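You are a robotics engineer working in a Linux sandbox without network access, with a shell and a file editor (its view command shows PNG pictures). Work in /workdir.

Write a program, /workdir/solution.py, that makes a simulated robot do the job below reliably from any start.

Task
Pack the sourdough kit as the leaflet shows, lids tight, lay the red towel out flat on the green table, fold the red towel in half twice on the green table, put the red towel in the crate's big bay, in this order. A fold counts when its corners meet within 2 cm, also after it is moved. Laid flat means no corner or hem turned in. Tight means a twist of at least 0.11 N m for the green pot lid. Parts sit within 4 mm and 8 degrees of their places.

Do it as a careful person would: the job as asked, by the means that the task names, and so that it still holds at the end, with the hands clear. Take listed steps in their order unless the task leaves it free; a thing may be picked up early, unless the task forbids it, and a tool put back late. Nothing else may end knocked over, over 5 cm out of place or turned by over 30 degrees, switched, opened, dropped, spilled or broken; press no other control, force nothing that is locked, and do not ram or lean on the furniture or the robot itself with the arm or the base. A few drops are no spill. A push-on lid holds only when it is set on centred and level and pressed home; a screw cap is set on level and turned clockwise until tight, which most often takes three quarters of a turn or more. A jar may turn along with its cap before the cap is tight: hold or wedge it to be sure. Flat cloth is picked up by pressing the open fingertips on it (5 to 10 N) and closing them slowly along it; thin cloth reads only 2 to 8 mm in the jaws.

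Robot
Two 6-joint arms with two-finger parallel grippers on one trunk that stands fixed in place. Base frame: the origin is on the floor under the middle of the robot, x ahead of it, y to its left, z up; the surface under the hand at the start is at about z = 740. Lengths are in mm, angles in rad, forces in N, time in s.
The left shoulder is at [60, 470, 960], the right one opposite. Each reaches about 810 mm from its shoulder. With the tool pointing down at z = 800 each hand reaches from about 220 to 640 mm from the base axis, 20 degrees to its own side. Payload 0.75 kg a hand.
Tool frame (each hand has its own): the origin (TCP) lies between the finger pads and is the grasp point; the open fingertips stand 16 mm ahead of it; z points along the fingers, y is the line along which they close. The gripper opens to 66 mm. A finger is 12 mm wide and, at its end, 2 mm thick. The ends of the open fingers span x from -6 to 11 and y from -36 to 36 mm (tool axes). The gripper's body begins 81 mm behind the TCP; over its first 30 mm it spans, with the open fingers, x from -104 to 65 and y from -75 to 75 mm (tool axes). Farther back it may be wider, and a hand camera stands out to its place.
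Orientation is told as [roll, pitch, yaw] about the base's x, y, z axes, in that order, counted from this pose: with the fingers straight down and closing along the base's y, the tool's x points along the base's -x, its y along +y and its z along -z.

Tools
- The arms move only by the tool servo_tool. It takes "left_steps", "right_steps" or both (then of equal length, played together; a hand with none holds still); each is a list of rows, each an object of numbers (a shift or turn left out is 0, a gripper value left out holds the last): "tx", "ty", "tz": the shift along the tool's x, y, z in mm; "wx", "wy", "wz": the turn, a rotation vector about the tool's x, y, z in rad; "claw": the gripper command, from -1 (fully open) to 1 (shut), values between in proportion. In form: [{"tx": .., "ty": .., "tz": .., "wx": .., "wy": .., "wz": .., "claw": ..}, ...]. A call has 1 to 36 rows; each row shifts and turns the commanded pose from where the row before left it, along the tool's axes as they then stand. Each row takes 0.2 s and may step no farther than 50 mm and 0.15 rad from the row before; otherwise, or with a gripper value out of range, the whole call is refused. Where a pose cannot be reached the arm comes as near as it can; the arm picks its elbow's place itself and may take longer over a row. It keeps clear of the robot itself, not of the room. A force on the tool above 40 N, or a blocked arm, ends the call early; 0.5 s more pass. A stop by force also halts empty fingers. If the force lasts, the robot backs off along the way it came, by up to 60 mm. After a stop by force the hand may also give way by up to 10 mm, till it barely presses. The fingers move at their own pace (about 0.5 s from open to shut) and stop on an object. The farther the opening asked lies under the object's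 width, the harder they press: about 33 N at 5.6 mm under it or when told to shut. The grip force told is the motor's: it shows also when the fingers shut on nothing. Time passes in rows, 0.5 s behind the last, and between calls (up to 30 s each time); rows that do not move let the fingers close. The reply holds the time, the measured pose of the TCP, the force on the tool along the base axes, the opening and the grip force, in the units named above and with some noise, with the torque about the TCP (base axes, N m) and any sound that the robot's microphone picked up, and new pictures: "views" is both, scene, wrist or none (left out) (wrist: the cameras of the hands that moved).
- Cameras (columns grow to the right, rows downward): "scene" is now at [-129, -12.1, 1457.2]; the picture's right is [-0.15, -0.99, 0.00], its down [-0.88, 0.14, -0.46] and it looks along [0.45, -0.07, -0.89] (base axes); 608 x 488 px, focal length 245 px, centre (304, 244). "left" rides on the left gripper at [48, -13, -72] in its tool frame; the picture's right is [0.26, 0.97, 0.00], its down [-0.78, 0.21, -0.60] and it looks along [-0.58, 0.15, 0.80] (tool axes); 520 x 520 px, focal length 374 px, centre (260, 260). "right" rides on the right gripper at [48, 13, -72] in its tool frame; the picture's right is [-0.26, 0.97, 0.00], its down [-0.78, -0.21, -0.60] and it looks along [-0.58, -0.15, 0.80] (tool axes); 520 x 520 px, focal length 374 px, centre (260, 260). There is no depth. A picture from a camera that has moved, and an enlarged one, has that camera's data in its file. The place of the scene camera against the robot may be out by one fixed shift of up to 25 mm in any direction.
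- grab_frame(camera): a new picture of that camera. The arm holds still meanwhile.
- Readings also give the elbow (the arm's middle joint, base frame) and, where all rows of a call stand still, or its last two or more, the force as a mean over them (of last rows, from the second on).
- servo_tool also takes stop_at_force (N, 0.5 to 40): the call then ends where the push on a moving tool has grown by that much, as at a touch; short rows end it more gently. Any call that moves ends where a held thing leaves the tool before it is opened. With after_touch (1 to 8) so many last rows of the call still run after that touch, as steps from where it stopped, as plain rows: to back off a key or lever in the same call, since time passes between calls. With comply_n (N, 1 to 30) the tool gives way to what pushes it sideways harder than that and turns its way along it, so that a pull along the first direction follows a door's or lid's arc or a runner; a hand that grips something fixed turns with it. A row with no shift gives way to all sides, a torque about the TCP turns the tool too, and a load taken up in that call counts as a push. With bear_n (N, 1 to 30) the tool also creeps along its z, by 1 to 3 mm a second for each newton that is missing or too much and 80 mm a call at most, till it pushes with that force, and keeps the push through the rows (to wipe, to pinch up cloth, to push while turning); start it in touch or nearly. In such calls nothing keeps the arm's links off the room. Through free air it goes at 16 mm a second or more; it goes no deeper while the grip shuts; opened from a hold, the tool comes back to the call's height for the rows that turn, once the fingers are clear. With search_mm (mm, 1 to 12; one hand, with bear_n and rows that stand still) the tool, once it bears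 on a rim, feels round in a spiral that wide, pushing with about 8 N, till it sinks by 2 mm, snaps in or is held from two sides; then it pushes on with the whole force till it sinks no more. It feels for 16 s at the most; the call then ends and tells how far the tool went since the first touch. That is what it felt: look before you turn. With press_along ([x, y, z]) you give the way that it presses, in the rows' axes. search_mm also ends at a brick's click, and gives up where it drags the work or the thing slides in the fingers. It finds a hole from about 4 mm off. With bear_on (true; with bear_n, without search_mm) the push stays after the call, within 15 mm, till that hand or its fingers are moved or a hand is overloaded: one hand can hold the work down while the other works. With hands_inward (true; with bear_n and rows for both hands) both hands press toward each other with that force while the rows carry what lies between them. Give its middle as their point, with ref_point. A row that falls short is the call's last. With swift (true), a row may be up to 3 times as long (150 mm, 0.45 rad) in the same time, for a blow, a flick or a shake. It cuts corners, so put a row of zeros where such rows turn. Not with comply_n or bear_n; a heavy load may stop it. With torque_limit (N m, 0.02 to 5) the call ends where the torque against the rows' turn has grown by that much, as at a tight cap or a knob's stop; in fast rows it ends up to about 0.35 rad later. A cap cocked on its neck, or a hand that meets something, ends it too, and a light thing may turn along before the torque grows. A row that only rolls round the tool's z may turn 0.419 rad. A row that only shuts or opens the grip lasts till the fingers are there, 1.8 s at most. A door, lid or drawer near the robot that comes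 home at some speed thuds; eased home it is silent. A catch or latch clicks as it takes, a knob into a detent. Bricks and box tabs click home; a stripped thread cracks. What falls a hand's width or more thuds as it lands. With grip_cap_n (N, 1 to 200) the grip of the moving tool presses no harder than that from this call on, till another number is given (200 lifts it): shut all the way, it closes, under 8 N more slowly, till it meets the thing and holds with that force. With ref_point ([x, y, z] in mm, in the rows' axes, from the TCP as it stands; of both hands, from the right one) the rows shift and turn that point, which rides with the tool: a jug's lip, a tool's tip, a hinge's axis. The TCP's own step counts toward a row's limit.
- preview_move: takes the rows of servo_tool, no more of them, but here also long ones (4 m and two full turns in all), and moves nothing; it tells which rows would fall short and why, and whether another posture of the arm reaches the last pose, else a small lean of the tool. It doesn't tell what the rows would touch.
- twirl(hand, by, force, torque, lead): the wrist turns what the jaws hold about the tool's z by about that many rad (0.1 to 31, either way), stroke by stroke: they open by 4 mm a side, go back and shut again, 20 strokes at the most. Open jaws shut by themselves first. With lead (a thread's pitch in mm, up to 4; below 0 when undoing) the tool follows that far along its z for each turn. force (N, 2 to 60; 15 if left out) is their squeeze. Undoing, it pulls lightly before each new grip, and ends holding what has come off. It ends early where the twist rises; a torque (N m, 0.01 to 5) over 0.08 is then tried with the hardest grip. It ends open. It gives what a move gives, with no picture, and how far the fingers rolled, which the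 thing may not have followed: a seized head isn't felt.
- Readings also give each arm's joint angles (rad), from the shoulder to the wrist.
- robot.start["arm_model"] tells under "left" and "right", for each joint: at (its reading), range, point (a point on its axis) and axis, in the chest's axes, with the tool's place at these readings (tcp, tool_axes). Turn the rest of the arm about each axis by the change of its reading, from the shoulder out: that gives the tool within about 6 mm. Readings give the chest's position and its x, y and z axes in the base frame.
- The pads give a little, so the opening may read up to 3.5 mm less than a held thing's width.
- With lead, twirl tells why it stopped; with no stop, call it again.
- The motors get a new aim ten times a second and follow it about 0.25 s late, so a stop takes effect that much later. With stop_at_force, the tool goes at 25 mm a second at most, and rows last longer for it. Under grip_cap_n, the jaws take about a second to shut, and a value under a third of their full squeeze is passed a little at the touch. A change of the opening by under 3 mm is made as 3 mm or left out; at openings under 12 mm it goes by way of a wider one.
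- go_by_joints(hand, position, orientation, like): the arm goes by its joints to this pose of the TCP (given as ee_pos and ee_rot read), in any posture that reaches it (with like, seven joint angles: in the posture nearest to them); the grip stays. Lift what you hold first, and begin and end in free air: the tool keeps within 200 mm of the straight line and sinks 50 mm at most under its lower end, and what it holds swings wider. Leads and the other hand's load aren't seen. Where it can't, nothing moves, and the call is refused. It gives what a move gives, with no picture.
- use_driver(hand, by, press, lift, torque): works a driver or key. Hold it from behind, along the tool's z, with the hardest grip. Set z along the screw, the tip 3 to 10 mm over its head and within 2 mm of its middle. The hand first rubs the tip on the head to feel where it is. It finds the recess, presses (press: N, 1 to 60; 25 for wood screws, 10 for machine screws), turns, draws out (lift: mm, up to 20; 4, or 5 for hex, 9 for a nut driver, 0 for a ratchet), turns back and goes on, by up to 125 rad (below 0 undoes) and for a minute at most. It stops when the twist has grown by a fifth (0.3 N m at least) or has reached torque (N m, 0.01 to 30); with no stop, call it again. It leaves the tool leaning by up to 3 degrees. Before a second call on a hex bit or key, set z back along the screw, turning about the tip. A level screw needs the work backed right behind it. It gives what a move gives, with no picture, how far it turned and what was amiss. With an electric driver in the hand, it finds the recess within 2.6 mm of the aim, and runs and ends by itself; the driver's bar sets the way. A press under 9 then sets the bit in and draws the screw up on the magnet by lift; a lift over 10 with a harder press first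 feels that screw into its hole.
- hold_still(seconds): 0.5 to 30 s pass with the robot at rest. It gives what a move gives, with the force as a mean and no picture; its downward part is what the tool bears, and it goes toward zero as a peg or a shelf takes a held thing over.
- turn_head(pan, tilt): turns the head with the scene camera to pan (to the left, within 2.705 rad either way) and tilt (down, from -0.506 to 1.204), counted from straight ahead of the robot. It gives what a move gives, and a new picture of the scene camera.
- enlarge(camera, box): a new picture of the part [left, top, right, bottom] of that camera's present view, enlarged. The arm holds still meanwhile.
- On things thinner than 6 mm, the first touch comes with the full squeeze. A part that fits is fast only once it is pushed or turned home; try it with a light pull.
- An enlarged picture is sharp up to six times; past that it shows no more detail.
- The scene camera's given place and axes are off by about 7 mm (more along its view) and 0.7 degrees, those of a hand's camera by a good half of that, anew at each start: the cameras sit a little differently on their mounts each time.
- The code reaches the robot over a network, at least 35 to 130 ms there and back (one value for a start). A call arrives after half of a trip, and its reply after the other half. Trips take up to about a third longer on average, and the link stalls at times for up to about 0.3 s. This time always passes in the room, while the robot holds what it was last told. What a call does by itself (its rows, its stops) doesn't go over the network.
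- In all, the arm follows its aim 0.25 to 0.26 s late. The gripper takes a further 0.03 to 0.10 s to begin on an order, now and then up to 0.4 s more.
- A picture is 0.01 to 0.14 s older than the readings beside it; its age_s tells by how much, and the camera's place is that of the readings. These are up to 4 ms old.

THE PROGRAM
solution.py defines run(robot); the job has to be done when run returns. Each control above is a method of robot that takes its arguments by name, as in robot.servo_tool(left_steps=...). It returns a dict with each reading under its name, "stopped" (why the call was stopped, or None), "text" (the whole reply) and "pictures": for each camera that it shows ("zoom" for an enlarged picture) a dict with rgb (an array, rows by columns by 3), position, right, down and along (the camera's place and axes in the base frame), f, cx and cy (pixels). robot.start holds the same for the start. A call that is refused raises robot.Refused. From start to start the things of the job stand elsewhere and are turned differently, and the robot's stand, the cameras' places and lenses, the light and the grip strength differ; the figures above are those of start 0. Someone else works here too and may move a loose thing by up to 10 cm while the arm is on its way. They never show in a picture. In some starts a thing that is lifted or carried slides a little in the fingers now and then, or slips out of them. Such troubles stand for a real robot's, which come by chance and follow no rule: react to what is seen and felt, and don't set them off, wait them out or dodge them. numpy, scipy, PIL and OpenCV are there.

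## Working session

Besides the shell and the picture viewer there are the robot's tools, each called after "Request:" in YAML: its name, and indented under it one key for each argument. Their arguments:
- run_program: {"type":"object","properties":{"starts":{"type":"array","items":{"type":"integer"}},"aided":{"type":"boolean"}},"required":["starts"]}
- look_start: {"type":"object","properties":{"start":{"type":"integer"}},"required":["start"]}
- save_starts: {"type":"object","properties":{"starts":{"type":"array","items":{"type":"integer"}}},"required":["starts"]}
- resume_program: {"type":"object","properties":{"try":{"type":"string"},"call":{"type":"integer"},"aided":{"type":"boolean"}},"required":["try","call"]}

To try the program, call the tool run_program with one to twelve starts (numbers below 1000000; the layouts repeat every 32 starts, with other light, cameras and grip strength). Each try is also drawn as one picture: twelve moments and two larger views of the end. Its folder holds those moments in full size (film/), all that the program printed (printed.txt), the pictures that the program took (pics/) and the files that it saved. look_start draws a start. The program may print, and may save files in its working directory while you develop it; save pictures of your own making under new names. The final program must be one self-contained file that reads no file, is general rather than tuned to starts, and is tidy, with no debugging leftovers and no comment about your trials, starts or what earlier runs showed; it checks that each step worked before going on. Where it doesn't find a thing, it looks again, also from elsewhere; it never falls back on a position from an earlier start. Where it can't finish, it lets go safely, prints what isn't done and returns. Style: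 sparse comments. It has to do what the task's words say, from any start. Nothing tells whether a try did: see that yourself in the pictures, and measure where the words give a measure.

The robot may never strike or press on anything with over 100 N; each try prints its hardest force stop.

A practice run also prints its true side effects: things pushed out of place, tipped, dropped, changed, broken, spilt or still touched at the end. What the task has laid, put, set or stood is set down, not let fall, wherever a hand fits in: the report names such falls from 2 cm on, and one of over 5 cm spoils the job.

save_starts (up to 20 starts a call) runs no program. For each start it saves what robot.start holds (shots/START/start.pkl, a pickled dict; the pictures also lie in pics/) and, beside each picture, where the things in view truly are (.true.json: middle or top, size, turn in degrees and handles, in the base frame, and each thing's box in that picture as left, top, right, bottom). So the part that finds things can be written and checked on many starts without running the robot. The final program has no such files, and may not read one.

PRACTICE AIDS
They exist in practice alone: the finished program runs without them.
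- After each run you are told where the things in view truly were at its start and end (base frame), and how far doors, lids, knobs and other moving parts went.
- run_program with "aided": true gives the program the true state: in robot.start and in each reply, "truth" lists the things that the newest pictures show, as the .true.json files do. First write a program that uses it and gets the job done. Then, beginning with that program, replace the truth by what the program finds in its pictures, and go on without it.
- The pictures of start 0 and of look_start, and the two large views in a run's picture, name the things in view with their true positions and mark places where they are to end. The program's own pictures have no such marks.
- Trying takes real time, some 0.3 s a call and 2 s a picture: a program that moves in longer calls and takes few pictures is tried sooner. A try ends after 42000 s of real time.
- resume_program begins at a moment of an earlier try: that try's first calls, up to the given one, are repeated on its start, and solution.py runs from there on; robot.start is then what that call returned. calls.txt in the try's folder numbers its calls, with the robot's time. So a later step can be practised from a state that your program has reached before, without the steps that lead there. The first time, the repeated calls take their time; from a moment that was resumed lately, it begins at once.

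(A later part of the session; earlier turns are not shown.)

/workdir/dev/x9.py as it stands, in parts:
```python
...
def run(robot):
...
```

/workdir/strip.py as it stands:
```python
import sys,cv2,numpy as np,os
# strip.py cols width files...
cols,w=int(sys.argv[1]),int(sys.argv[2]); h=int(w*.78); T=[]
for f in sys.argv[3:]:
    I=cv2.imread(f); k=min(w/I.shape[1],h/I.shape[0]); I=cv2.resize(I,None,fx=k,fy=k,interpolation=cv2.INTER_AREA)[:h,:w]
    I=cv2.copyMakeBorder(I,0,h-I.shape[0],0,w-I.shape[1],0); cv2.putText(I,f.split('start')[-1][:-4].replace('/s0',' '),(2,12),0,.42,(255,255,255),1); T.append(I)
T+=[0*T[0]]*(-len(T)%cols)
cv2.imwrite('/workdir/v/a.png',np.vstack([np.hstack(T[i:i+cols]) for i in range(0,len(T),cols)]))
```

View /workdir/v/a.png

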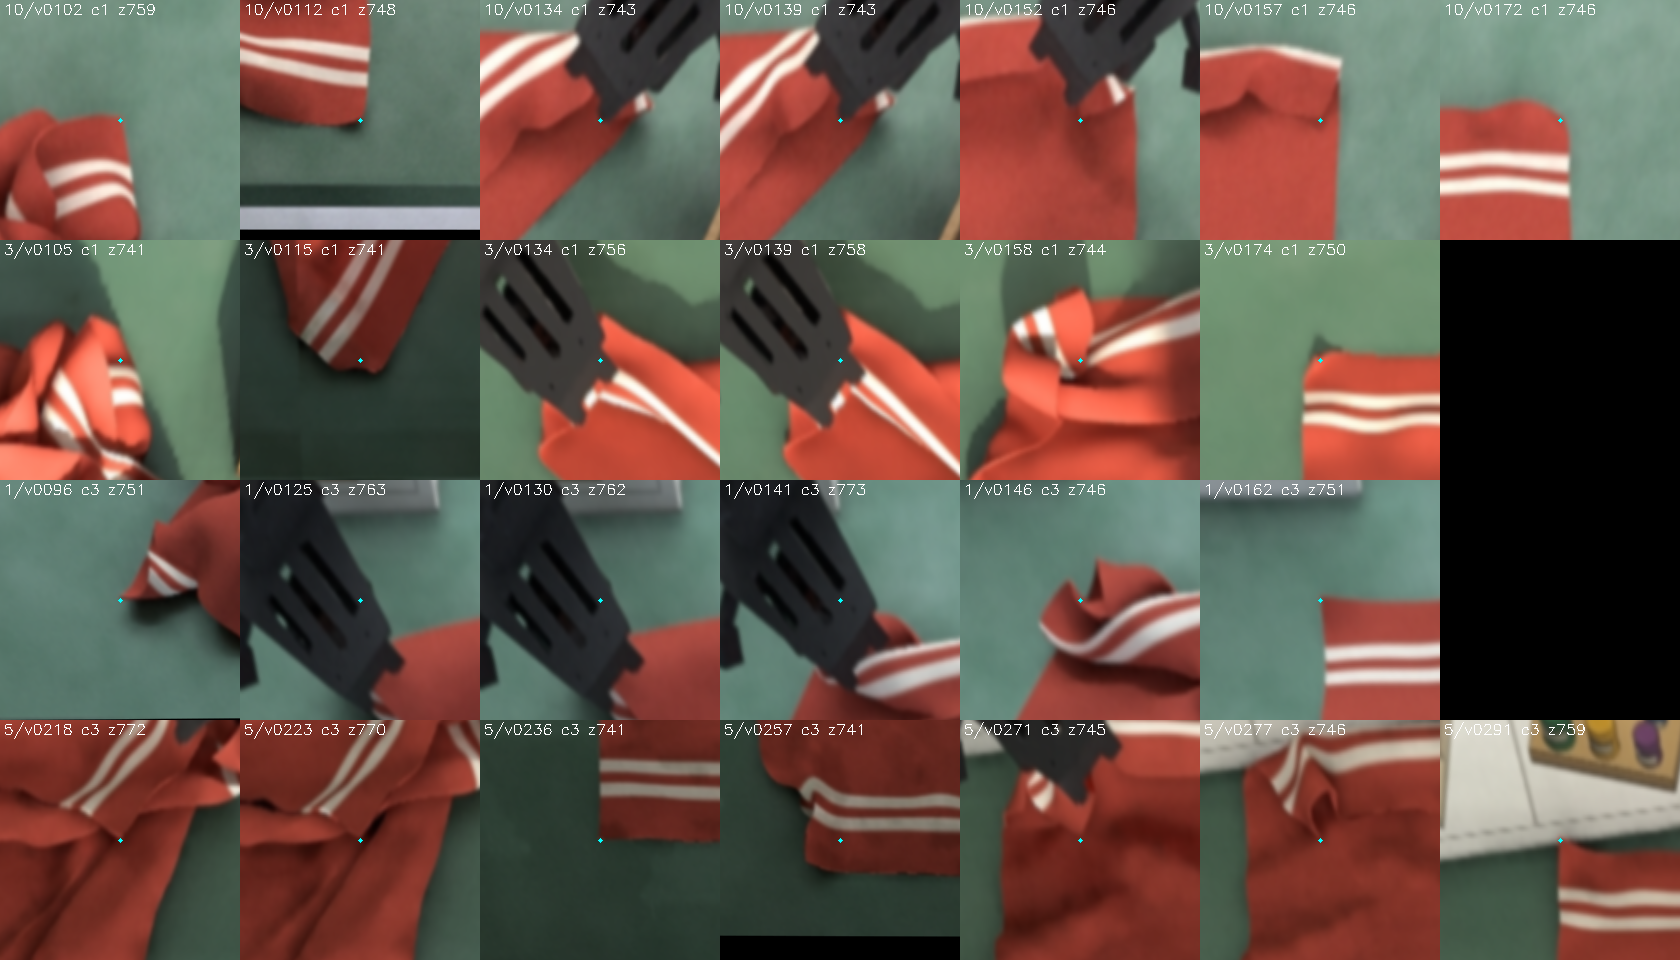

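```bash
cd /workdir && sed -n '/def smooth_out/,/def slip_off/p;/def lay_out/,/^$/p;/def stretch/,/^$/p' dev/70_towel_021.py | head -120; python3 - <<'E'
import glob,re,subprocess
F=[]
for d in sorted(glob.glob('/workdir/runs/021_start*')):
    L=open(d+'/out.txt').read().splitlines()
    for i,l in enumerate(L):
        if ' SLANT' in l:
            looks=[m for m in L[i:] if 'look area' in m][:2]; cl=[m for m in L[i:] if 'CLOTH' in m][:2]
            print(d[18:],l,'|',[m.split('CLOTH')[1][:90] for m in cl[1:]])
            F+=[f"{d}/s{int(m.split()[0]):04d}_look.jpg" for m in looks]
subprocess.run(['python3','/workdir/strip.py','6','290']+F)
E
```

```text
    def smooth_out(self, ways, from_edge=True):
        """Opens the fingers while they bear on the table, which spreads the pleat out again."""
        self.bear({arm: shifted(arm.tool, (2 - self.place(arm)[2]) * Z) for arm in ways}, 6)
        self.jaws(ways, np.linspace(12, GAPE, 6), {arm: -from_edge * (GAPE / 2 + 6) * way for arm, way in ways.items()})
        self.withdraw(ways, 20 * Z, 50 * Z)

    def let_go(self, arms):
        """Lowers these hands to the table, unless they are empty, and opens them there."""
        high = {arm: self.place(arm) * (1, 1, 0) + 15 * Z for arm in arms if arm in self.yaws and self.place(arm)[2] > 30}
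        if high:
            self.move(high)
        self.jaws(arms, [GAPE])
        self.withdraw(arms, 60 * Z)

    def withdraw(self, arms, *steps):
        for arm in arms:
            self.yaws.pop(arm, None)
        self.rig.go(*[{arm: shifted(arm.tool, step) for arm in arms} for step in steps], speed=130)
        self.rig.park(arms)

    def stretch(self, x, z, span):
    def stretch(self, x, z, span):
        """Moves the hands apart till the towel holds them back."""
        """Moves the hands apart till the towel holds them back."""
        while span < 520:
        while span < 520:
            self.move(self.abreast(x, span, z))
            self.move(self.abreast(x, span, z))
            if self.span() < span - 8:
            if self.span() < span - 8:
                break
                break
            span += 16
            span += 16
        log('span', span, self.span())  #DBG
        log('span', span, self.span())  #DBG
        return self.span() + 2
        return self.span() + 2


    def trail(self):
        """Lets the towel hang and lays it down with its lowest part toward the robot."""
        alone = len(self.yaws) == 1
        span, height = (140, 540) if alone else (self.span(), 420)
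        self.move({arm: self.place(arm) * (1, 1, 0) + (max(self.place(a)[2] for a in self.yaws) + 60) * Z for arm in self.yaws}, least=20)
        self.yaws = {arm: -arm.sign * 50 * DEG for arm in self.yaws}
        if not alone:
            span = self.stretch(180, height, max(span, 200))
        length = np.interp(span, (140, 240, 350, 430, 490), (470, 380, 305, 255, 225))
        legs = [self.abreast(x, span, max(length + z, 15)) for x, z in ((120, 70), (-25, 40), (-15, 10), (135, -70), (315, -290))]
        if alone:
            for leg, aside in zip(legs, (70, 0, 0, 40, 130)):
                for arm, point in leg.items():
                    point[1] = arm.sign * aside - self.origin[1]
        self.move(*legs[:2], rest=3)
        self.move(*legs[2:], speed=160, least=24)

    def first_grip(self, outline):
        if outline.area > 0.6:
            return {arm: tip_grasp(tip) for arm, tip in zip(self.rig.arms, outline.near_corners())}
        relief = Relief(self.scene, 'towel')
        tips = sorted(outline.tips, key=lambda tip: tip.angle)[:3] + [outline.extreme(way) for way in (Y, -Y)]
        _, arm, tip = min(((self.pinching(arm, tip_grasp(tip), relief)[0] / 3 + tip.angle / DEG + 30 * (tip.hem is None)
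                            + 100 * (tip.point[0] < 265), arm, tip) for arm in self.rig.arms for tip in tips), key=first)
        return {arm: tip_grasp(tip)}

    def regrip(self, outline):
        """A hand takes the trailing corner on its side: the free hand, or else the one with the older grip.

        Where the towel hangs by a diagonal, that hand holds on toward which the corner's long hem runs."""
        arm, keeper = sorted(self.rig.arms, key=lambda arm: arm is list(self.yaws)[-1])
        if self.span() > LONG:
            hems = {arm: outline.trailing(arm).hem for arm in (arm, keeper)}
            arm = next((arm for arm, hem in hems.items() if hem is not None and hem[1] * arm.sign < 0), arm)
        if arm in self.yaws:
            self.let_go([arm])
        self.pinch(lambda outline: {arm: tip_grasp(outline.trailing(arm))})

    def lay_out(self, slant):
    def lay_out(self, slant):
        """Lifts the towel by its near hem and draws it over the table toward the robot."""
        """Lifts the towel by its near hem and draws it over the table toward the robot."""
        def plan(outline):
        def plan(outline):
            a, b = (tip.point for tip in outline.near_corners())
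            a, b = (tip.point for tip in outline.near_corners())
            return {arm: corner_grasp(corner, arm.sign * unit(b - a), np.cross(unit(a - b), Z), slant, 0)
            return {arm: corner_grasp(corner, arm.sign * unit(b - a), np.cross(unit(a - b), Z), slant, 0)
                    for arm, corner in zip(self.rig.arms, (a, b))}
                    for arm, corner in zip(self.rig.arms, (a, b))}


        ways = self.pinch(plan)
        turn = np.pi / 2 - bearing(self.place(self.rig.left) - self.place(self.rig.right))
        self.yaws = {arm: yaw + turn for arm, yaw in self.yaws.items()}
        inset = 5 + 5 * np.cos(slant * DEG) + GAPE * np.sin(slant * DEG)
        span, length = self.span(), SHORT - inset
        self.move({arm: self.place(arm) + (30, 0, 80) for arm in self.yaws}, self.abreast(220, span, length + 40))
        span = self.stretch(220, length + 40, span + 12)
        self.move(self.abreast(SHORT + 25, span, length + 25), rest=3)
        self.move(*[self.abreast(x, span, z) for x, z in ((SHORT + 20, length), (SHORT - 90, length - 75), (inset + 25, 40), (inset, 14))], speed=160)
        self.smooth_out({arm: spin(turn * Z) @ way for arm, way in ways.items()})

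    def recover(self):
        """Takes away the hands that hold nothing."""
        self.yaws = {arm: yaw for arm, yaw in self.yaws.items() if arm.width > 0.8}
        empty = [arm for arm in self.rig.arms if arm not in self.yaws]
        if empty:
            self.let_go(empty)

    def flatten(self):
        for _ in range(ROUNDS):
            try:
                if not self.yaws:
                    self.pinch(self.first_grip)
                self.trail()
                outline = self.look()
                if len(self.yaws) < 2 or not outline.shows_long_hem():
                    self.regrip(outline)
                    continue
start1 144 268s SLANT 45 | ['  [[616, -132, 741], [264, -133, 747], [256, 259, 741], [605, 258, 751]] 0.99 751.0 {}']
start10 155 279s SLANT 0 | ['  [[264, -130, 741], [616, -122, 746], [618, 262, 741], [266, 267, 746]] 1.0 757.0 {}']
start11 186 355s SLANT 90 | ['  [[623, -136, 741], [313, -102, 741], [331, 261, 744], [619, 246, 741]] 0.88 758.0 {}']
start11 221 428s SLANT 45 | ['  [[385, -144, 745], [637, -53, 745], [624, 218, 743], [430, 239, 757]] 0.68 781.0 {}']
start11 266 525s SLANT 0 | ['  [[592, -153, 741], [284, -107, 688], [302, 257, 742], [610, 227, 741]] 0.9 757.0 {}']
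start11 322 643s SLANT 90 | ['  [[365, -133, 741], [621, -100, 744], [607, 279, 755], [433, 255, 741]] 0.78 769.0 {}']
start3 156 316s SLANT 0 | ['  [[263, 248, 741], [606, 229, 750], [608, -148, 741], [256, -148, 741]] 0.98 750.0 {}']
start4 155 295s SLANT 45 | ['  [[661, 227, 751], [551, 238, 744], [564, 29, 742], [557, -127, 766]] 0.36 775.0 {}']
start5 239 465s SLANT 0 | ['  [[272, -175, 743], [603, -158, 741], [599, 227, 741], [294, 163, 741]] 0.91 763.0 {}']
start5 275 532s SLANT 90 | ['  [[625, -177, 741], [280, -171, 748], [276, 219, 741], [621, 208, 759]] 0.99 759.0 {}']
start8 157 304s SLANT 90 | ['  [[273, 297, 741], [614, 283, 753], [623, -90, 749], [297, -94, 746]] 0.97 759.0 {}']
start8 228 441s SLANT 45 | ['  [[279, 298, 743], [624, 296, 748], [633, -80, 755], [283, -95, 741]] 0.99 755.0 {}']
start8 348 662s SLANT 0 | ['  [[576, 302, 741], [266, 266, 741], [288, -100, 741], [575, -80, 741]] 0.85 779.0 {}']
```

View /workdir/v/a.png

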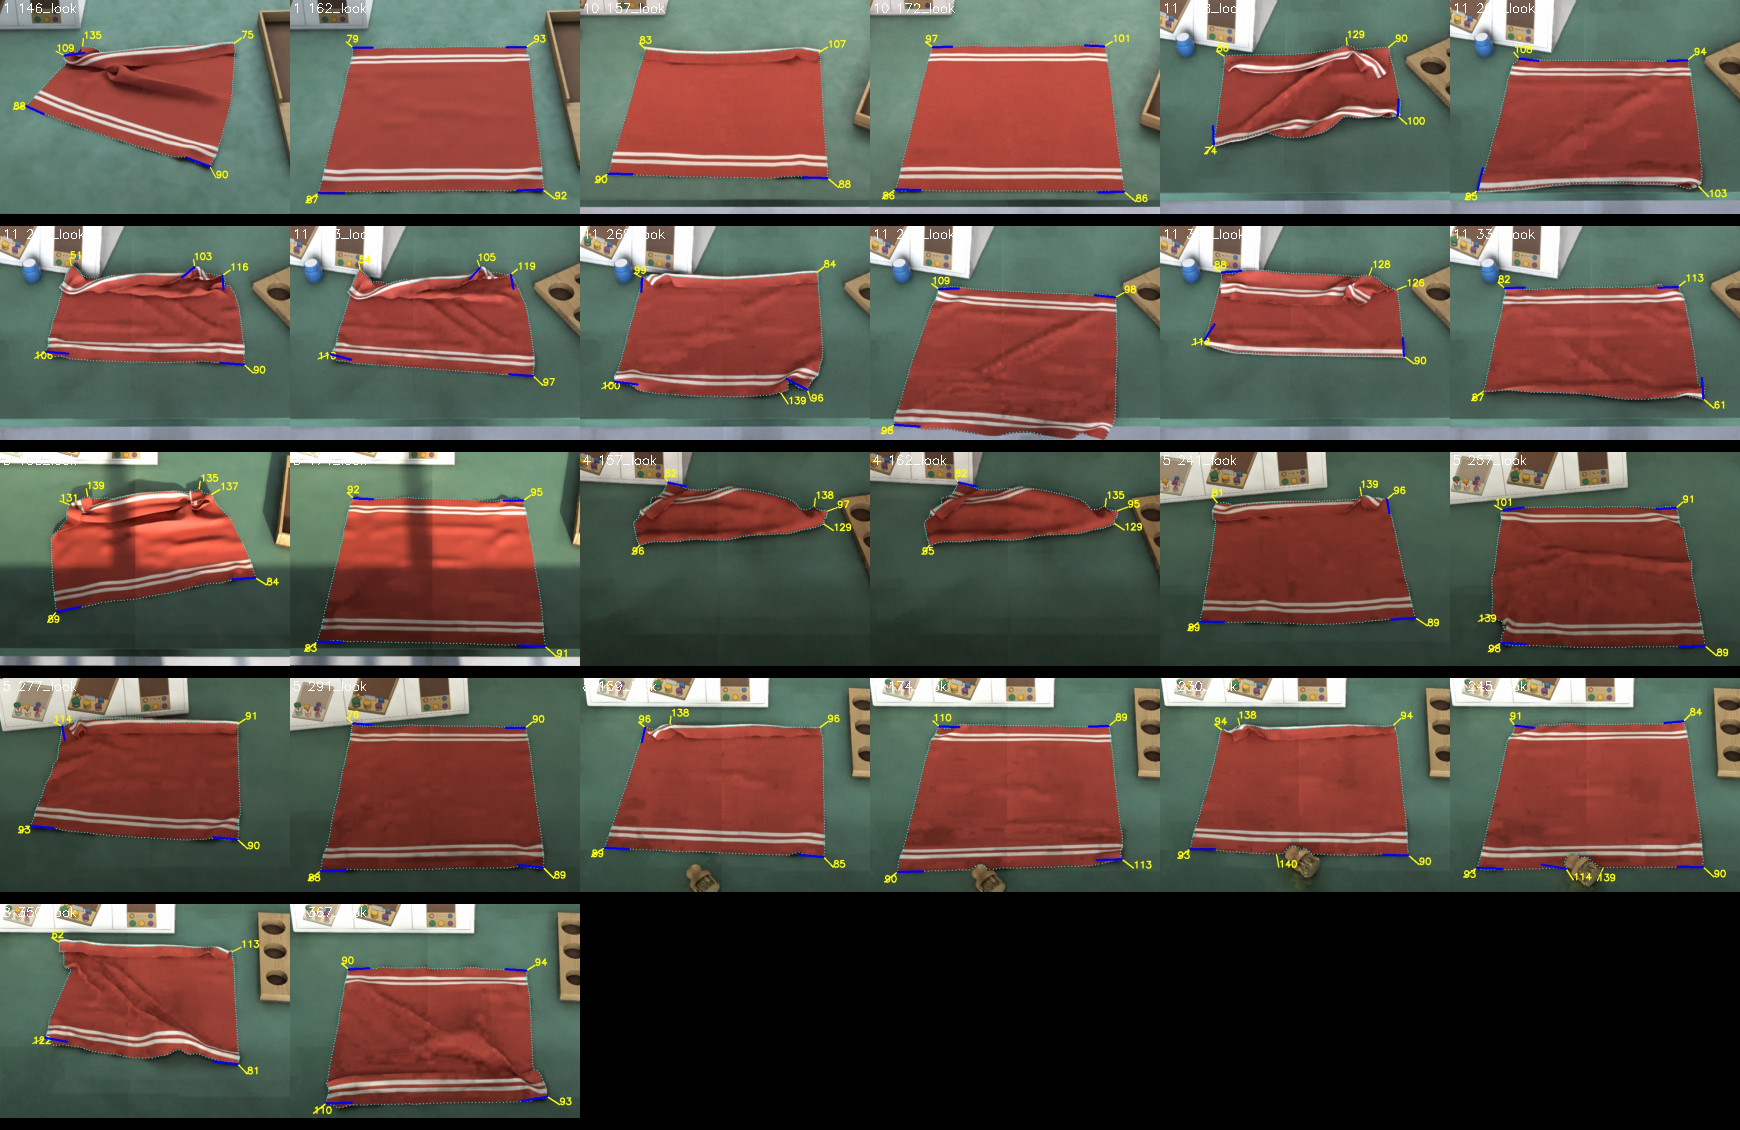

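```bash
cd /workdir && for s in 1 10 3 5; do echo start $s; grep origin runs/021_start$s/out.txt; sed -n '/CHECKPOINT fold2/,$p' runs/021_start$s/out.txt | grep -v "moved" | cut -c1-150; done; python3 strip.py 4 400 $(for s in 1 10 3 5; do ls runs/021_start$s/s*.jpg | grep -v right | tail -4; done)
```

```text
start 1
94 174s origin [268.   72.3 740. ] [np.int64(45), np.int64(0), np.int64(90)] (0, 0, -8)
201 389s CHECKPOINT fold2
203 389s   look area 0.256 flaw 18.3 [216.3 184.  172.3 179.2] [[327, -54], [504, -4], [457, 161], [278, 155]] [([451, 165], 120), ([289, 143], 103), 
203 389s   CLOTH  [[474, 127, 741], [388, 106, 742], [426, 170, 741], [441, 157, 756]] 0.27 773.0 {}
209 401s pinch right [411.7 -13.2 742. ] yaw 14 lean 0 [-5.  23.8 10.2] 2.3 50.0
209 401s stow 6.25481346506524 [ 0. -1. -0.] [ 581.1 -347.6  745. ]
211 404s   CLOTH carry [[470, 22, 823], [393, -44, 744], [376, 53, 741], [407, 42, 831]] 0.11 1020.0 {}
214 412s   CLOTH bay [[628, -225, 759], [495, -190, 741], [577, -121, 741], [603, -218, 778]] 0.25 808.0 {}
219 418s   look area 0.260 flaw 35.1 [235.6 153.3 223.9 163.8] [[576, -403], [666, -279], [563, -81], [453, -202]] [([663, -241], 104), ([635, -190], 
219 418s   CLOTH  [[628, -226, 760], [495, -190, 741], [577, -121, 741], [606, -209, 780]] 0.26 806.0 {}
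219 418s   TRUE crate [513.0, -316.0, 758.0] tilt 0 yaw -87.0 est-true [ 0.9 -0.9  0. ] tilt 0.0 yaw -87.1 {}
start 10
100 183s origin [268.   64.6 740. ] [np.int64(0), np.int64(90), np.int64(45)] (0, 0, -8)
208 414s CHECKPOINT fold2
210 414s   look area 0.269 flaw 19.8 [198.4 183.6 177.4 204.4] [[294, -39], [475, -9], [493, 167], [289, 159]] [([487, 156], 117), ([439, 173], 138), 
210 414s   CLOTH  [[455, 174, 743], [454, 164, 741], [482, 162, 751], [445, 180, 742]] 0.27 775.0 {}
215 426s pinch right [385.4  -7.3 742. ] yaw -2 lean 0 [-0.6 24.4  9.2] 3.2 50.0
215 426s stow 1.2665394449278722 [ 0.9 -0.4 -0. ] [ 516.9 -368.   745. ]
217 429s   CLOTH carry [[436, 9, 828], [428, 25, 810], [472, 24, 855], [439, 24, 832]] 0.09 1029.0 {}
220 438s   CLOTH bay [[414, -256, 746], [407, -280, 746], [417, -216, 746], [396, -255, 746]] 0.21 798.0 {}
225 445s   look area 0.255 flaw 22.2 [212.3 219.1 143.5 186.6] [[345, -391], [553, -459], [573, -317], [430, -197]] [([568, -283], 106), ([420, -217],
225 445s   CLOTH  [[414, -256, 746], [407, -280, 746], [416, -214, 746], [396, -255, 746]] 0.23 795.0 {}
225 445s   TRUE crate [531.0, -369.0, 758.0] tilt 0 yaw 65.0 est-true [ 1.7 -1.3  0. ] tilt 0.0 yaw 65.4 {}
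start 3
103 215s origin [268.  30. 740.] [np.int64(0), np.int64(90), np.int64(45)] (0, 0, -8)
211 443s CHECKPOINT fold2
213 443s   look area 0.259 flaw 14.8 [197.9 175.  202.1 179.8] [[307, -36], [481, -23], [467, 177], [288, 160]] [([452, 177], 115), ([290, 156], 96), 
213 443s   CLOTH  [[450, 196, 741], [420, 181, 755], [469, 167, 741], [446, 189, 741]] 0.27 767.0 {}
217 452s   ! servo_tool {'right hand out of reach, approached as far as the arm can': 'row 6 (row 6: joint 2 at its end (1 is at the shoulder); short 
218 454s pinch right [393.1 -13.3 742. ] yaw 5 lean 0 [-2.4 20.5  9.8] 3.2 50.0
218 454s stow 2.058893186476922 [-0.3 -1.   0. ] [ 565.4 -453.8  745. ]
220 457s   CLOTH carry [[470, 54, 845], [437, 65, 869], [416, -22, 820], [467, 24, 840]] 0.1 1032.0 {}
223 466s   CLOTH bay [[671, -303, 746], [632, -297, 770], [618, -370, 747], [662, -334, 746]] 0.21 796.0 {}
228 472s   look area 0.242 flaw 17.1 [176.4 158.4 214.1 189.8] [[489, -454], [632, -522], [687, -315], [501, -278]] [([675, -314], 94), ([515, -277], 
228 472s   CLOTH  [[672, -300, 746], [633, -299, 770], [618, -370, 747], [662, -334, 746]] 0.21 802.0 {}
228 472s   TRUE crate [553.0, -454.0, 758.0] tilt 0 yaw -15.0 est-true [ 1.4 -1.1 -0. ] tilt 0.0 yaw -14.9 {}
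start 5
103 210s origin [268.  30. 740.] [np.int64(0), np.int64(90), np.int64(45)] (0, 0, 6)
327 651s CHECKPOINT fold2
329 651s   look area 0.258 flaw 13.8 [205.1 190.8 187.3 168.9] [[302, -37], [493, -23], [473, 162], [304, 167]] [([470, 171], 97), ([300, 166], 78), (
329 651s   CLOTH  [[476, 61, 741], [455, 131, 746], [479, 151, 741], [477, 165, 754]] 0.26 766.0 {}
333 660s   ! servo_tool {'right hand out of reach, approached as far as the arm can': 'row 6 (row 6: joint 2 at its end (1 is at the shoulder); short 
335 662s pinch right [396.6   0.5 742. ] yaw 3 lean 0 [-0.  18.8 12.4] 8.2 50.0
335 662s stow 0.05693535975950681 [ 0. -1.  0.] [ 528.6 -529.9  745. ]
337 665s   CLOTH carry [[503, -3, 810], [472, 23, 866], [495, 39, 869], [483, 60, 873]] 0.09 1020.0 {}
340 674s   CLOTH bay [[614, -413, 751], [564, -422, 772], [604, -387, 757], [601, -382, 781]] 0.2 781.0 {}
345 681s   look area 0.227 flaw 21.1 [180.9 153.2 174.9 196.4] [[458, -556], [610, -574], [617, -399], [422, -378]] [([624, -399], 105), ([431, -393],
345 681s   CLOTH  [[614, -413, 748], [563, -426, 772], [605, -389, 759], [602, -387, 785]] 0.21 785.0 {}
345 681s   TRUE crate [478.0, -492.0, 758.0] tilt 0 yaw -89.0 est-true [ 0.6 -1.5  0. ] tilt 0.0 yaw -89.2 {}
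```

View /workdir/v/a.png

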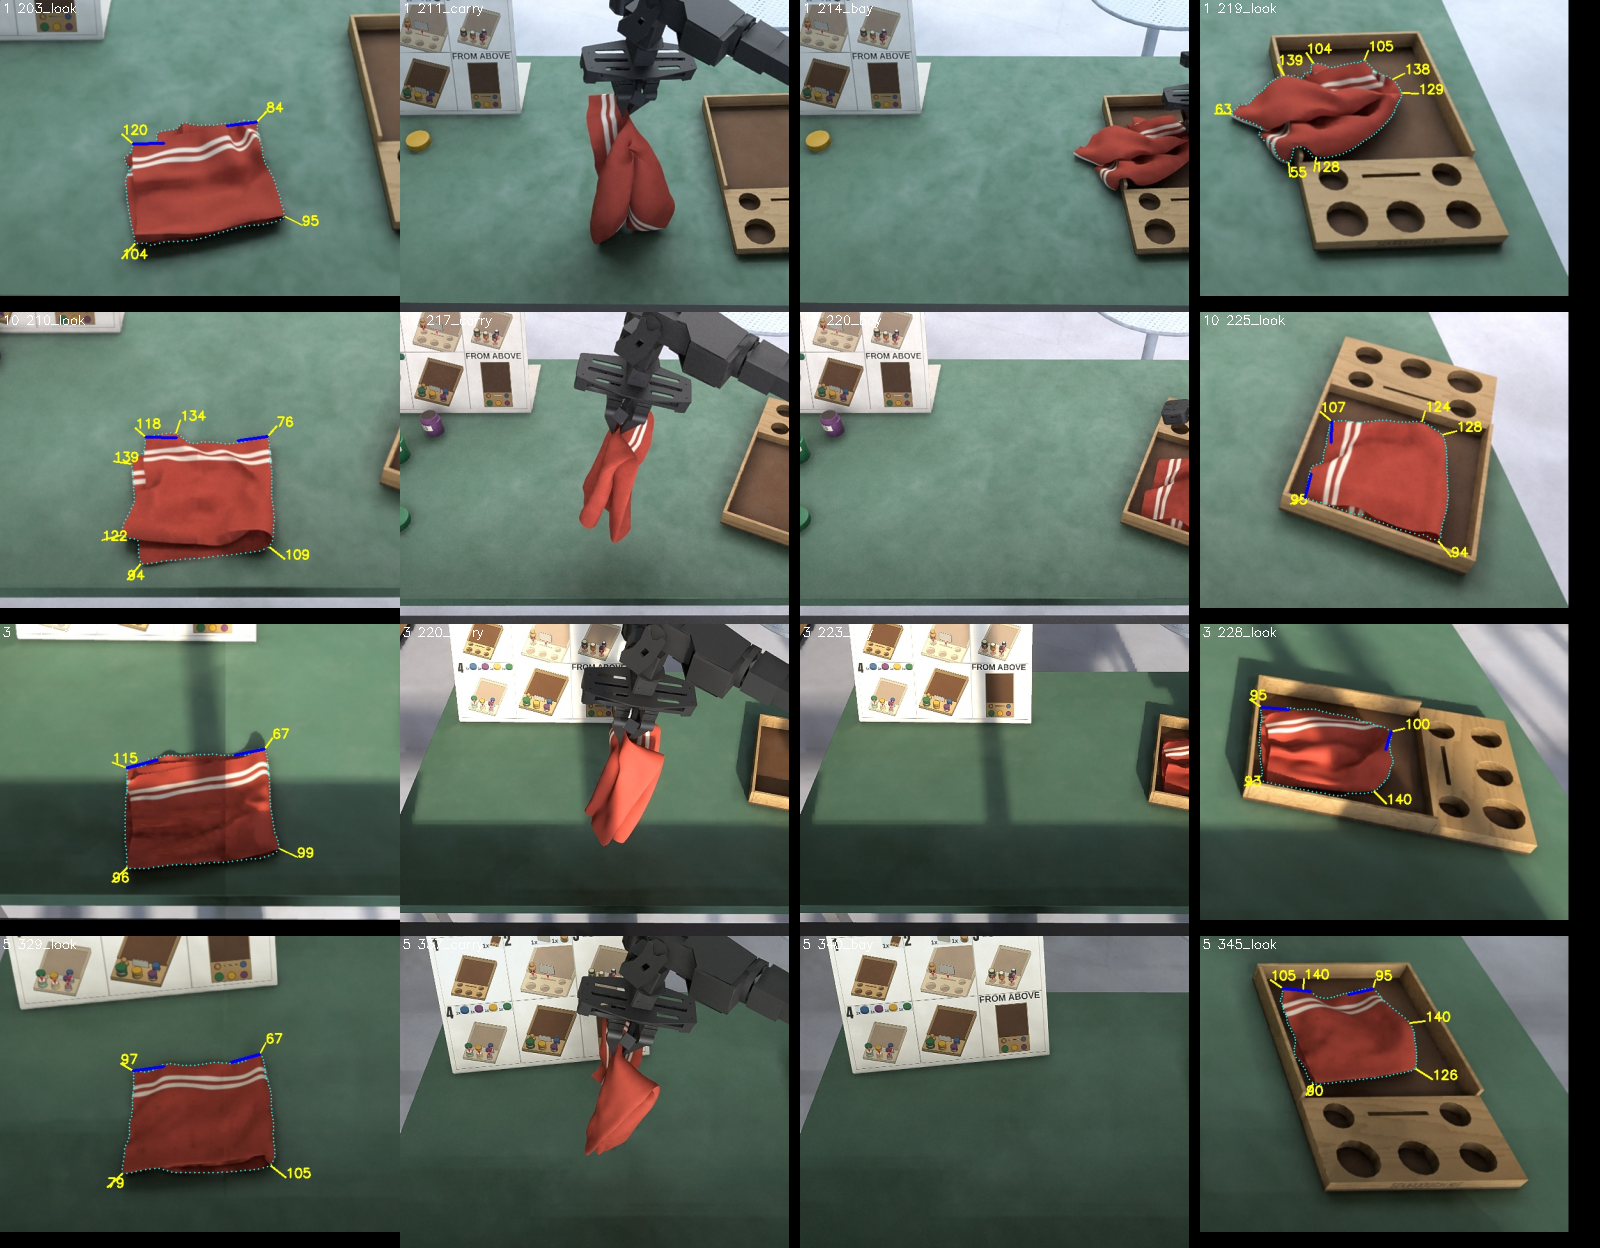

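```bash
cd /workdir && grep -A1 -H TROUBLE runs/01[0-4]_start*/out.txt | grep -v '^--' | cut -c6-230 | head -70
```

```text
010_start6/out.txt:47 70s TROUBLE the brush slipped out of the fingers
010_start6/out.txt-58 80s   find green pot 0.5
010_start6/out.txt:100 151s TROUBLE the fingers do not pass the blue pot
010_start6/out.txt-111 162s   find green pot 0.5
013_start0/out.txt:262 339s TROUBLE the blue pot cannot be reached
013_start0/out.txt-273 350s   find yellow pot 0.58
013_start12/out.txt:192 214s TROUBLE the green pot does not go into its seat
013_start12/out.txt-203 223s   find green pot 0.29
013_start12/out.txt:703 725s TROUBLE no room to set the green lid down
013_start12/out.txt-714 735s   find green pot 0.16
013_start2/out.txt:448 529s TROUBLE no room to set the green lid down
013_start2/out.txt-459 538s   find yellow pot 0.53
013_start6/out.txt:173 233s TROUBLE the seat of the blue pot cannot be reached
013_start6/out.txt-184 243s   find yellow pot 0.56
013_start6/out.txt:188 254s TROUBLE the blue lid is no longer where it was
013_start6/out.txt-199 264s   find yellow pot 0.56
014_start0/out.txt:157 208s TROUBLE the green pot slipped out of the fingers
014_start0/out.txt-157 208s   RAW {'name': 'starter pot', 'centre': [500.0, 276.0, 771.0], 'size': [52.0, 52.0, 62.0], 'yaw': 106.0, 'tilt': 0, 'foot_top_z': [740.0, 802.0]}
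014_start10/out.txt:561 709s TROUBLE the fingers missed the purple lid
014_start10/out.txt-561 709s   RAW {'name': 'purple pot lid', 'centre': [353.0, 287.0, 747.0], 'size': [44.0, 44.0, 15.0], 'yaw': -14.0, 'tilt': 0, 'foot_top_z': [740.0, 755.0]}
014_start11/out.txt:186 268s TROUBLE no hand can take the green pot
014_start11/out.txt-186 268s   RAW {'name': 'starter pot', 'centre': [444.0, 181.0, 771.0], 'size': [52.0, 52.0, 62.0], 'yaw': -170.0, 'tilt': 0, 'foot_top_z': [740.0, 802.0]}
014_start11/out.txt:195 276s TROUBLE no hand can take the green pot
014_start11/out.txt-195 276s   RAW {'name': 'starter pot', 'centre': [444.0, 181.0, 771.0], 'size': [52.0, 52.0, 62.0], 'yaw': -170.0, 'tilt': 0, 'foot_top_z': [740.0, 802.0]}
014_start11/out.txt:201 276s TROUBLE no hand can take the green pot
014_start11/out.txt-201 276s   RAW {'name': 'starter pot', 'centre': [444.0, 181.0, 771.0], 'size': [52.0, 52.0, 62.0], 'yaw': -170.0, 'tilt': 0, 'foot_top_z': [740.0, 802.0]}
014_start11/out.txt:207 276s TROUBLE no hand can take the green pot
014_start11/out.txt-207 276s   RAW {'name': 'starter pot', 'centre': [444.0, 181.0, 771.0], 'size': [52.0, 52.0, 62.0], 'yaw': -170.0, 'tilt': 0, 'foot_top_z': [740.0, 802.0]}
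014_start11/out.txt:213 276s TROUBLE no hand can take the green pot
014_start11/out.txt-213 276s   RAW {'name': 'starter pot', 'centre': [444.0, 181.0, 771.0], 'size': [52.0, 52.0, 62.0], 'yaw': -170.0, 'tilt': 0, 'foot_top_z': [740.0, 802.0]}
014_start11/out.txt:219 276s TROUBLE no hand can take the green pot
014_start11/out.txt-219 276s   RAW {'name': 'starter pot', 'centre': [444.0, 181.0, 771.0], 'size': [52.0, 52.0, 62.0], 'yaw': -170.0, 'tilt': 0, 'foot_top_z': [740.0, 802.0]}
014_start11/out.txt:225 276s TROUBLE no hand can take the green pot
014_start11/out.txt-225 276s   RAW {'name': 'starter pot', 'centre': [444.0, 181.0, 771.0], 'size': [52.0, 52.0, 62.0], 'yaw': -170.0, 'tilt': 0, 'foot_top_z': [740.0, 802.0]}
014_start11/out.txt:231 276s TROUBLE no hand can take the green pot
014_start11/out.txt-231 276s   RAW {'name': 'starter pot', 'centre': [444.0, 181.0, 771.0], 'size': [52.0, 52.0, 62.0], 'yaw': -170.0, 'tilt': 0, 'foot_top_z': [740.0, 802.0]}
014_start11/out.txt:237 276s TROUBLE no hand can take the green pot
014_start11/out.txt-237 276s   RAW {'name': 'starter pot', 'centre': [444.0, 181.0, 771.0], 'size': [52.0, 52.0, 62.0], 'yaw': -170.0, 'tilt': 0, 'foot_top_z': [740.0, 802.0]}
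014_start11/out.txt:243 276s TROUBLE no hand can take the green pot
014_start11/out.txt-243 276s   RAW {'name': 'starter pot', 'centre': [444.0, 181.0, 771.0], 'size': [52.0, 52.0, 62.0], 'yaw': -170.0, 'tilt': 0, 'foot_top_z': [740.0, 802.0]}
014_start11/out.txt:249 276s TROUBLE no hand can take the green pot
014_start11/out.txt-249 276s   RAW {'name': 'starter pot', 'centre': [444.0, 181.0, 771.0], 'size': [52.0, 52.0, 62.0], 'yaw': -170.0, 'tilt': 0, 'foot_top_z': [740.0, 802.0]}
014_start11/out.txt:255 276s TROUBLE no hand can take the green pot
014_start11/out.txt-255 276s   RAW {'name': 'starter pot', 'centre': [444.0, 181.0, 771.0], 'size': [52.0, 52.0, 62.0], 'yaw': -170.0, 'tilt': 0, 'foot_top_z': [740.0, 802.0]}
014_start11/out.txt:261 276s TROUBLE no hand can take the green pot
014_start11/out.txt-261 276s   RAW {'name': 'starter pot', 'centre': [444.0, 181.0, 771.0], 'size': [52.0, 52.0, 62.0], 'yaw': -170.0, 'tilt': 0, 'foot_top_z': [740.0, 802.0]}
014_start11/out.txt:267 276s TROUBLE no hand can take the green pot
014_start11/out.txt-267 276s   RAW {'name': 'starter pot', 'centre': [444.0, 181.0, 771.0], 'size': [52.0, 52.0, 62.0], 'yaw': -170.0, 'tilt': 0, 'foot_top_z': [740.0, 802.0]}
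014_start11/out.txt:273 276s TROUBLE no hand can take the green pot
014_start11/out.txt-273 276s   RAW {'name': 'starter pot', 'centre': [444.0, 181.0, 771.0], 'size': [52.0, 52.0, 62.0], 'yaw': -170.0, 'tilt': 0, 'foot_top_z': [740.0, 802.0]}
014_start11/out.txt:279 276s TROUBLE no hand can take the green pot
014_start11/out.txt-279 276s   RAW {'name': 'starter pot', 'centre': [444.0, 181.0, 771.0], 'size': [52.0, 52.0, 62.0], 'yaw': -170.0, 'tilt': 0, 'foot_top_z': [740.0, 802.0]}
014_start11/out.txt:285 276s TROUBLE no hand can take the green pot
014_start11/out.txt-285 276s   RAW {'name': 'starter pot', 'centre': [444.0, 181.0, 771.0], 'size': [52.0, 52.0, 62.0], 'yaw': -170.0, 'tilt': 0, 'foot_top_z': [740.0, 802.0]}
014_start11/out.txt:291 276s TROUBLE no hand can take the green pot
014_start11/out.txt-291 276s   RAW {'name': 'starter pot', 'centre': [444.0, 181.0, 771.0], 'size': [52.0, 52.0, 62.0], 'yaw': -170.0, 'tilt': 0, 'foot_top_z': [740.0, 802.0]}
014_start11/out.txt:297 276s TROUBLE no hand can take the green pot
014_start11/out.txt-297 276s   RAW {'name': 'starter pot', 'centre': [444.0, 181.0, 771.0], 'size': [52.0, 52.0, 62.0], 'yaw': -170.0, 'tilt': 0, 'foot_top_z': [740.0, 802.0]}
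014_start11/out.txt:303 276s TROUBLE no hand can take the green pot
014_start11/out.txt-303 276s   RAW {'name': 'starter pot', 'centre': [444.0, 181.0, 771.0], 'size': [52.0, 52.0, 62.0], 'yaw': -170.0, 'tilt': 0, 'foot_top_z': [740.0, 802.0]}
014_start11/out.txt:309 276s TROUBLE no hand can take the green pot
014_start11/out.txt-309 276s   RAW {'name': 'starter pot', 'centre': [444.0, 181.0, 771.0], 'size': [52.0, 52.0, 62.0], 'yaw': -170.0, 'tilt': 0, 'foot_top_z': [740.0, 802.0]}
014_start11/out.txt:315 276s TROUBLE no hand can take the green pot
014_start11/out.txt-315 276s   RAW {'name': 'starter pot', 'centre': [444.0, 181.0, 771.0], 'size': [52.0, 52.0, 62.0], 'yaw': -170.0, 'tilt': 0, 'foot_top_z': [740.0, 802.0]}
014_start11/out.txt:321 276s TROUBLE no hand can take the green pot
014_start11/out.txt-321 276s   RAW {'name': 'starter pot', 'centre': [444.0, 181.0, 771.0], 'size': [52.0, 52.0, 62.0], 'yaw': -170.0, 'tilt': 0, 'foot_top_z': [740.0, 802.0]}
014_start11/out.txt:327 276s TROUBLE no hand can take the green pot
014_start11/out.txt-327 276s   RAW {'name': 'starter pot', 'centre': [444.0, 181.0, 771.0], 'size': [52.0, 52.0, 62.0], 'yaw': -170.0, 'tilt': 0, 'foot_top_z': [740.0, 802.0]}
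014_start11/out.txt:333 276s TROUBLE no hand can take the green pot
014_start11/out.txt-333 276s   RAW {'name': 'starter pot', 'centre': [444.0, 181.0, 771.0], 'size': [52.0, 52.0, 62.0], 'yaw': -170.0, 'tilt': 0, 'foot_top_z': [740.0, 802.0]}
```

```bash
cd /workdir && sed -n '/^def match/,/^def align/p' src/20_view.py; sed -n '/^def align/,/depth = /p' src/20_view.py; grep -h "turn\|regrasp" runs/014_start1/out.txt | cut -c1-150 | tail -22
```

```text
def match(view, traces, reach, width=3):
    """The shift of the traced outlines, within reach pixels, that best agrees with the tints."""
    span = np.arange(-(reach // width), reach // width + 1) * width
    shifts = np.stack(np.meshgrid(span, span), -1).reshape(-1, 1, 2)
    score, count = np.zeros(len(shifts)), 8
    for tint, (_, pixels, normals) in traces:
        if len(pixels):
            some = slice(None, None, 1 + len(pixels) // 120)
            at, out = pixels[some] + shifts, width * normals[some]
            inside, outside = sample(view.tint(tint), at - out), sample(view.tint(tint), at + out)
            if tint == 'wood':
                darker = sample(view.rgb, at + out)[..., 0] / (sample(view.rgb, at - out)[..., 0] + 1)
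                outside = outside * np.clip(5 * darker - 3.7, 0, 1)
            score += (inside * (1 - outside) * sample(view.clear, at + out)).sum(1)
            count += at.shape[1]
    best = score.argmax()
    return score[best] / count, shifts[best, 0]


def slide(view, thing, poses, shifts):
    """Leaves the thing at the pose and shift whose outline lies best on the picture's edges."""
    soft = cv2.GaussianBlur(np.log(view.rgb + 15), (0, 0), 2.5)
    slopes = [cv2.Sobel(soft, cv2.CV_32F, 1 - k, k) * view.clear[..., None] for k in (0, 1)]
    options = []
    for thing.T in poses:
        points, _, normals = (values[::3] for values in trace(view, thing))
        if len(points) > 8:
            pixels = view.project(points + shifts[:, None])
            across = norm(sum(sample(slopes[k], pixels) * normals[:, k, None] for k in (0, 1)), axis=2)
            scores = np.tanh(across / 0.5).mean(1) - 0.003 * norm(shifts, axis=1)
            options.append((scores.max(), shifted(thing.T, shifts[scores.argmax()])))
    thing.T = max(options, key=first, default=(0, thing.T))[1]


def aim(view, things, others, reach, rolls=(0,)):
    """Turns the camera so that the outlines of the things roughly cover them."""
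    start, options = view.T, []
    for roll in rolls:
        view.T = start @ pose(R=spin(roll * DEG * Z))
        score, shift = match(view, [(thing.tint, trace(view, thing, others)) for thing in things], reach, 4)
        options.append((score, view.T @ pose(R=spin(np.array([shift[1], -shift[0], 0]) * 0.85 / view.f))))
    view.T = max(options, key=first)[1]


def align(view, loose, others=(), camera=spread(0, 0, 0, 0, 0, 0), reaches=(6, 4, 2.5, 2), start=None, any_edge=False):
def align(view, loose, others=(), camera=spread(0, 0, 0, 0, 0, 0), reaches=(6, 4, 2.5, 2), start=None, any_edge=False):
    """Moves the camera and the loose things ({thing: covariance}) till their edges meet the picture's.

    Returns the share of each thing's outline that was found, and the camera's new covariance."""
    bodies = [view] + list(loose)
    origins = [view.T if start is None else start] + [thing.T for thing in loose]
    prior = np.zeros((6 * len(bodies),) * 2)
    for k, covariance in enumerate([camera] + list(loose.values())):
        prior[6 * k:6 * k + 6, 6 * k:6 * k + 6] = np.linalg.inv(covariance)
    found, normal = dict.fromkeys(loose, 0.0), prior
    for reach in reaches:
        slopes, offsets, strengths = [], [], []
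        for k, thing in enumerate(loose, 1):
            points, pixels, normals = trace(view, thing, others)
            if len(points) < 4:
                continue
            offset, strength = probe(view, thing.tint, pixels, normals, reach, any_edge)
            found[thing] = ((strength > 0.3) & (np.abs(offset) < 1.5)).sum() / (len(points) + 8)
            depth = (points - view.eye) @ view.T[:3, 2]grep: runs/014_start1/out.txt: No such file or directory
```

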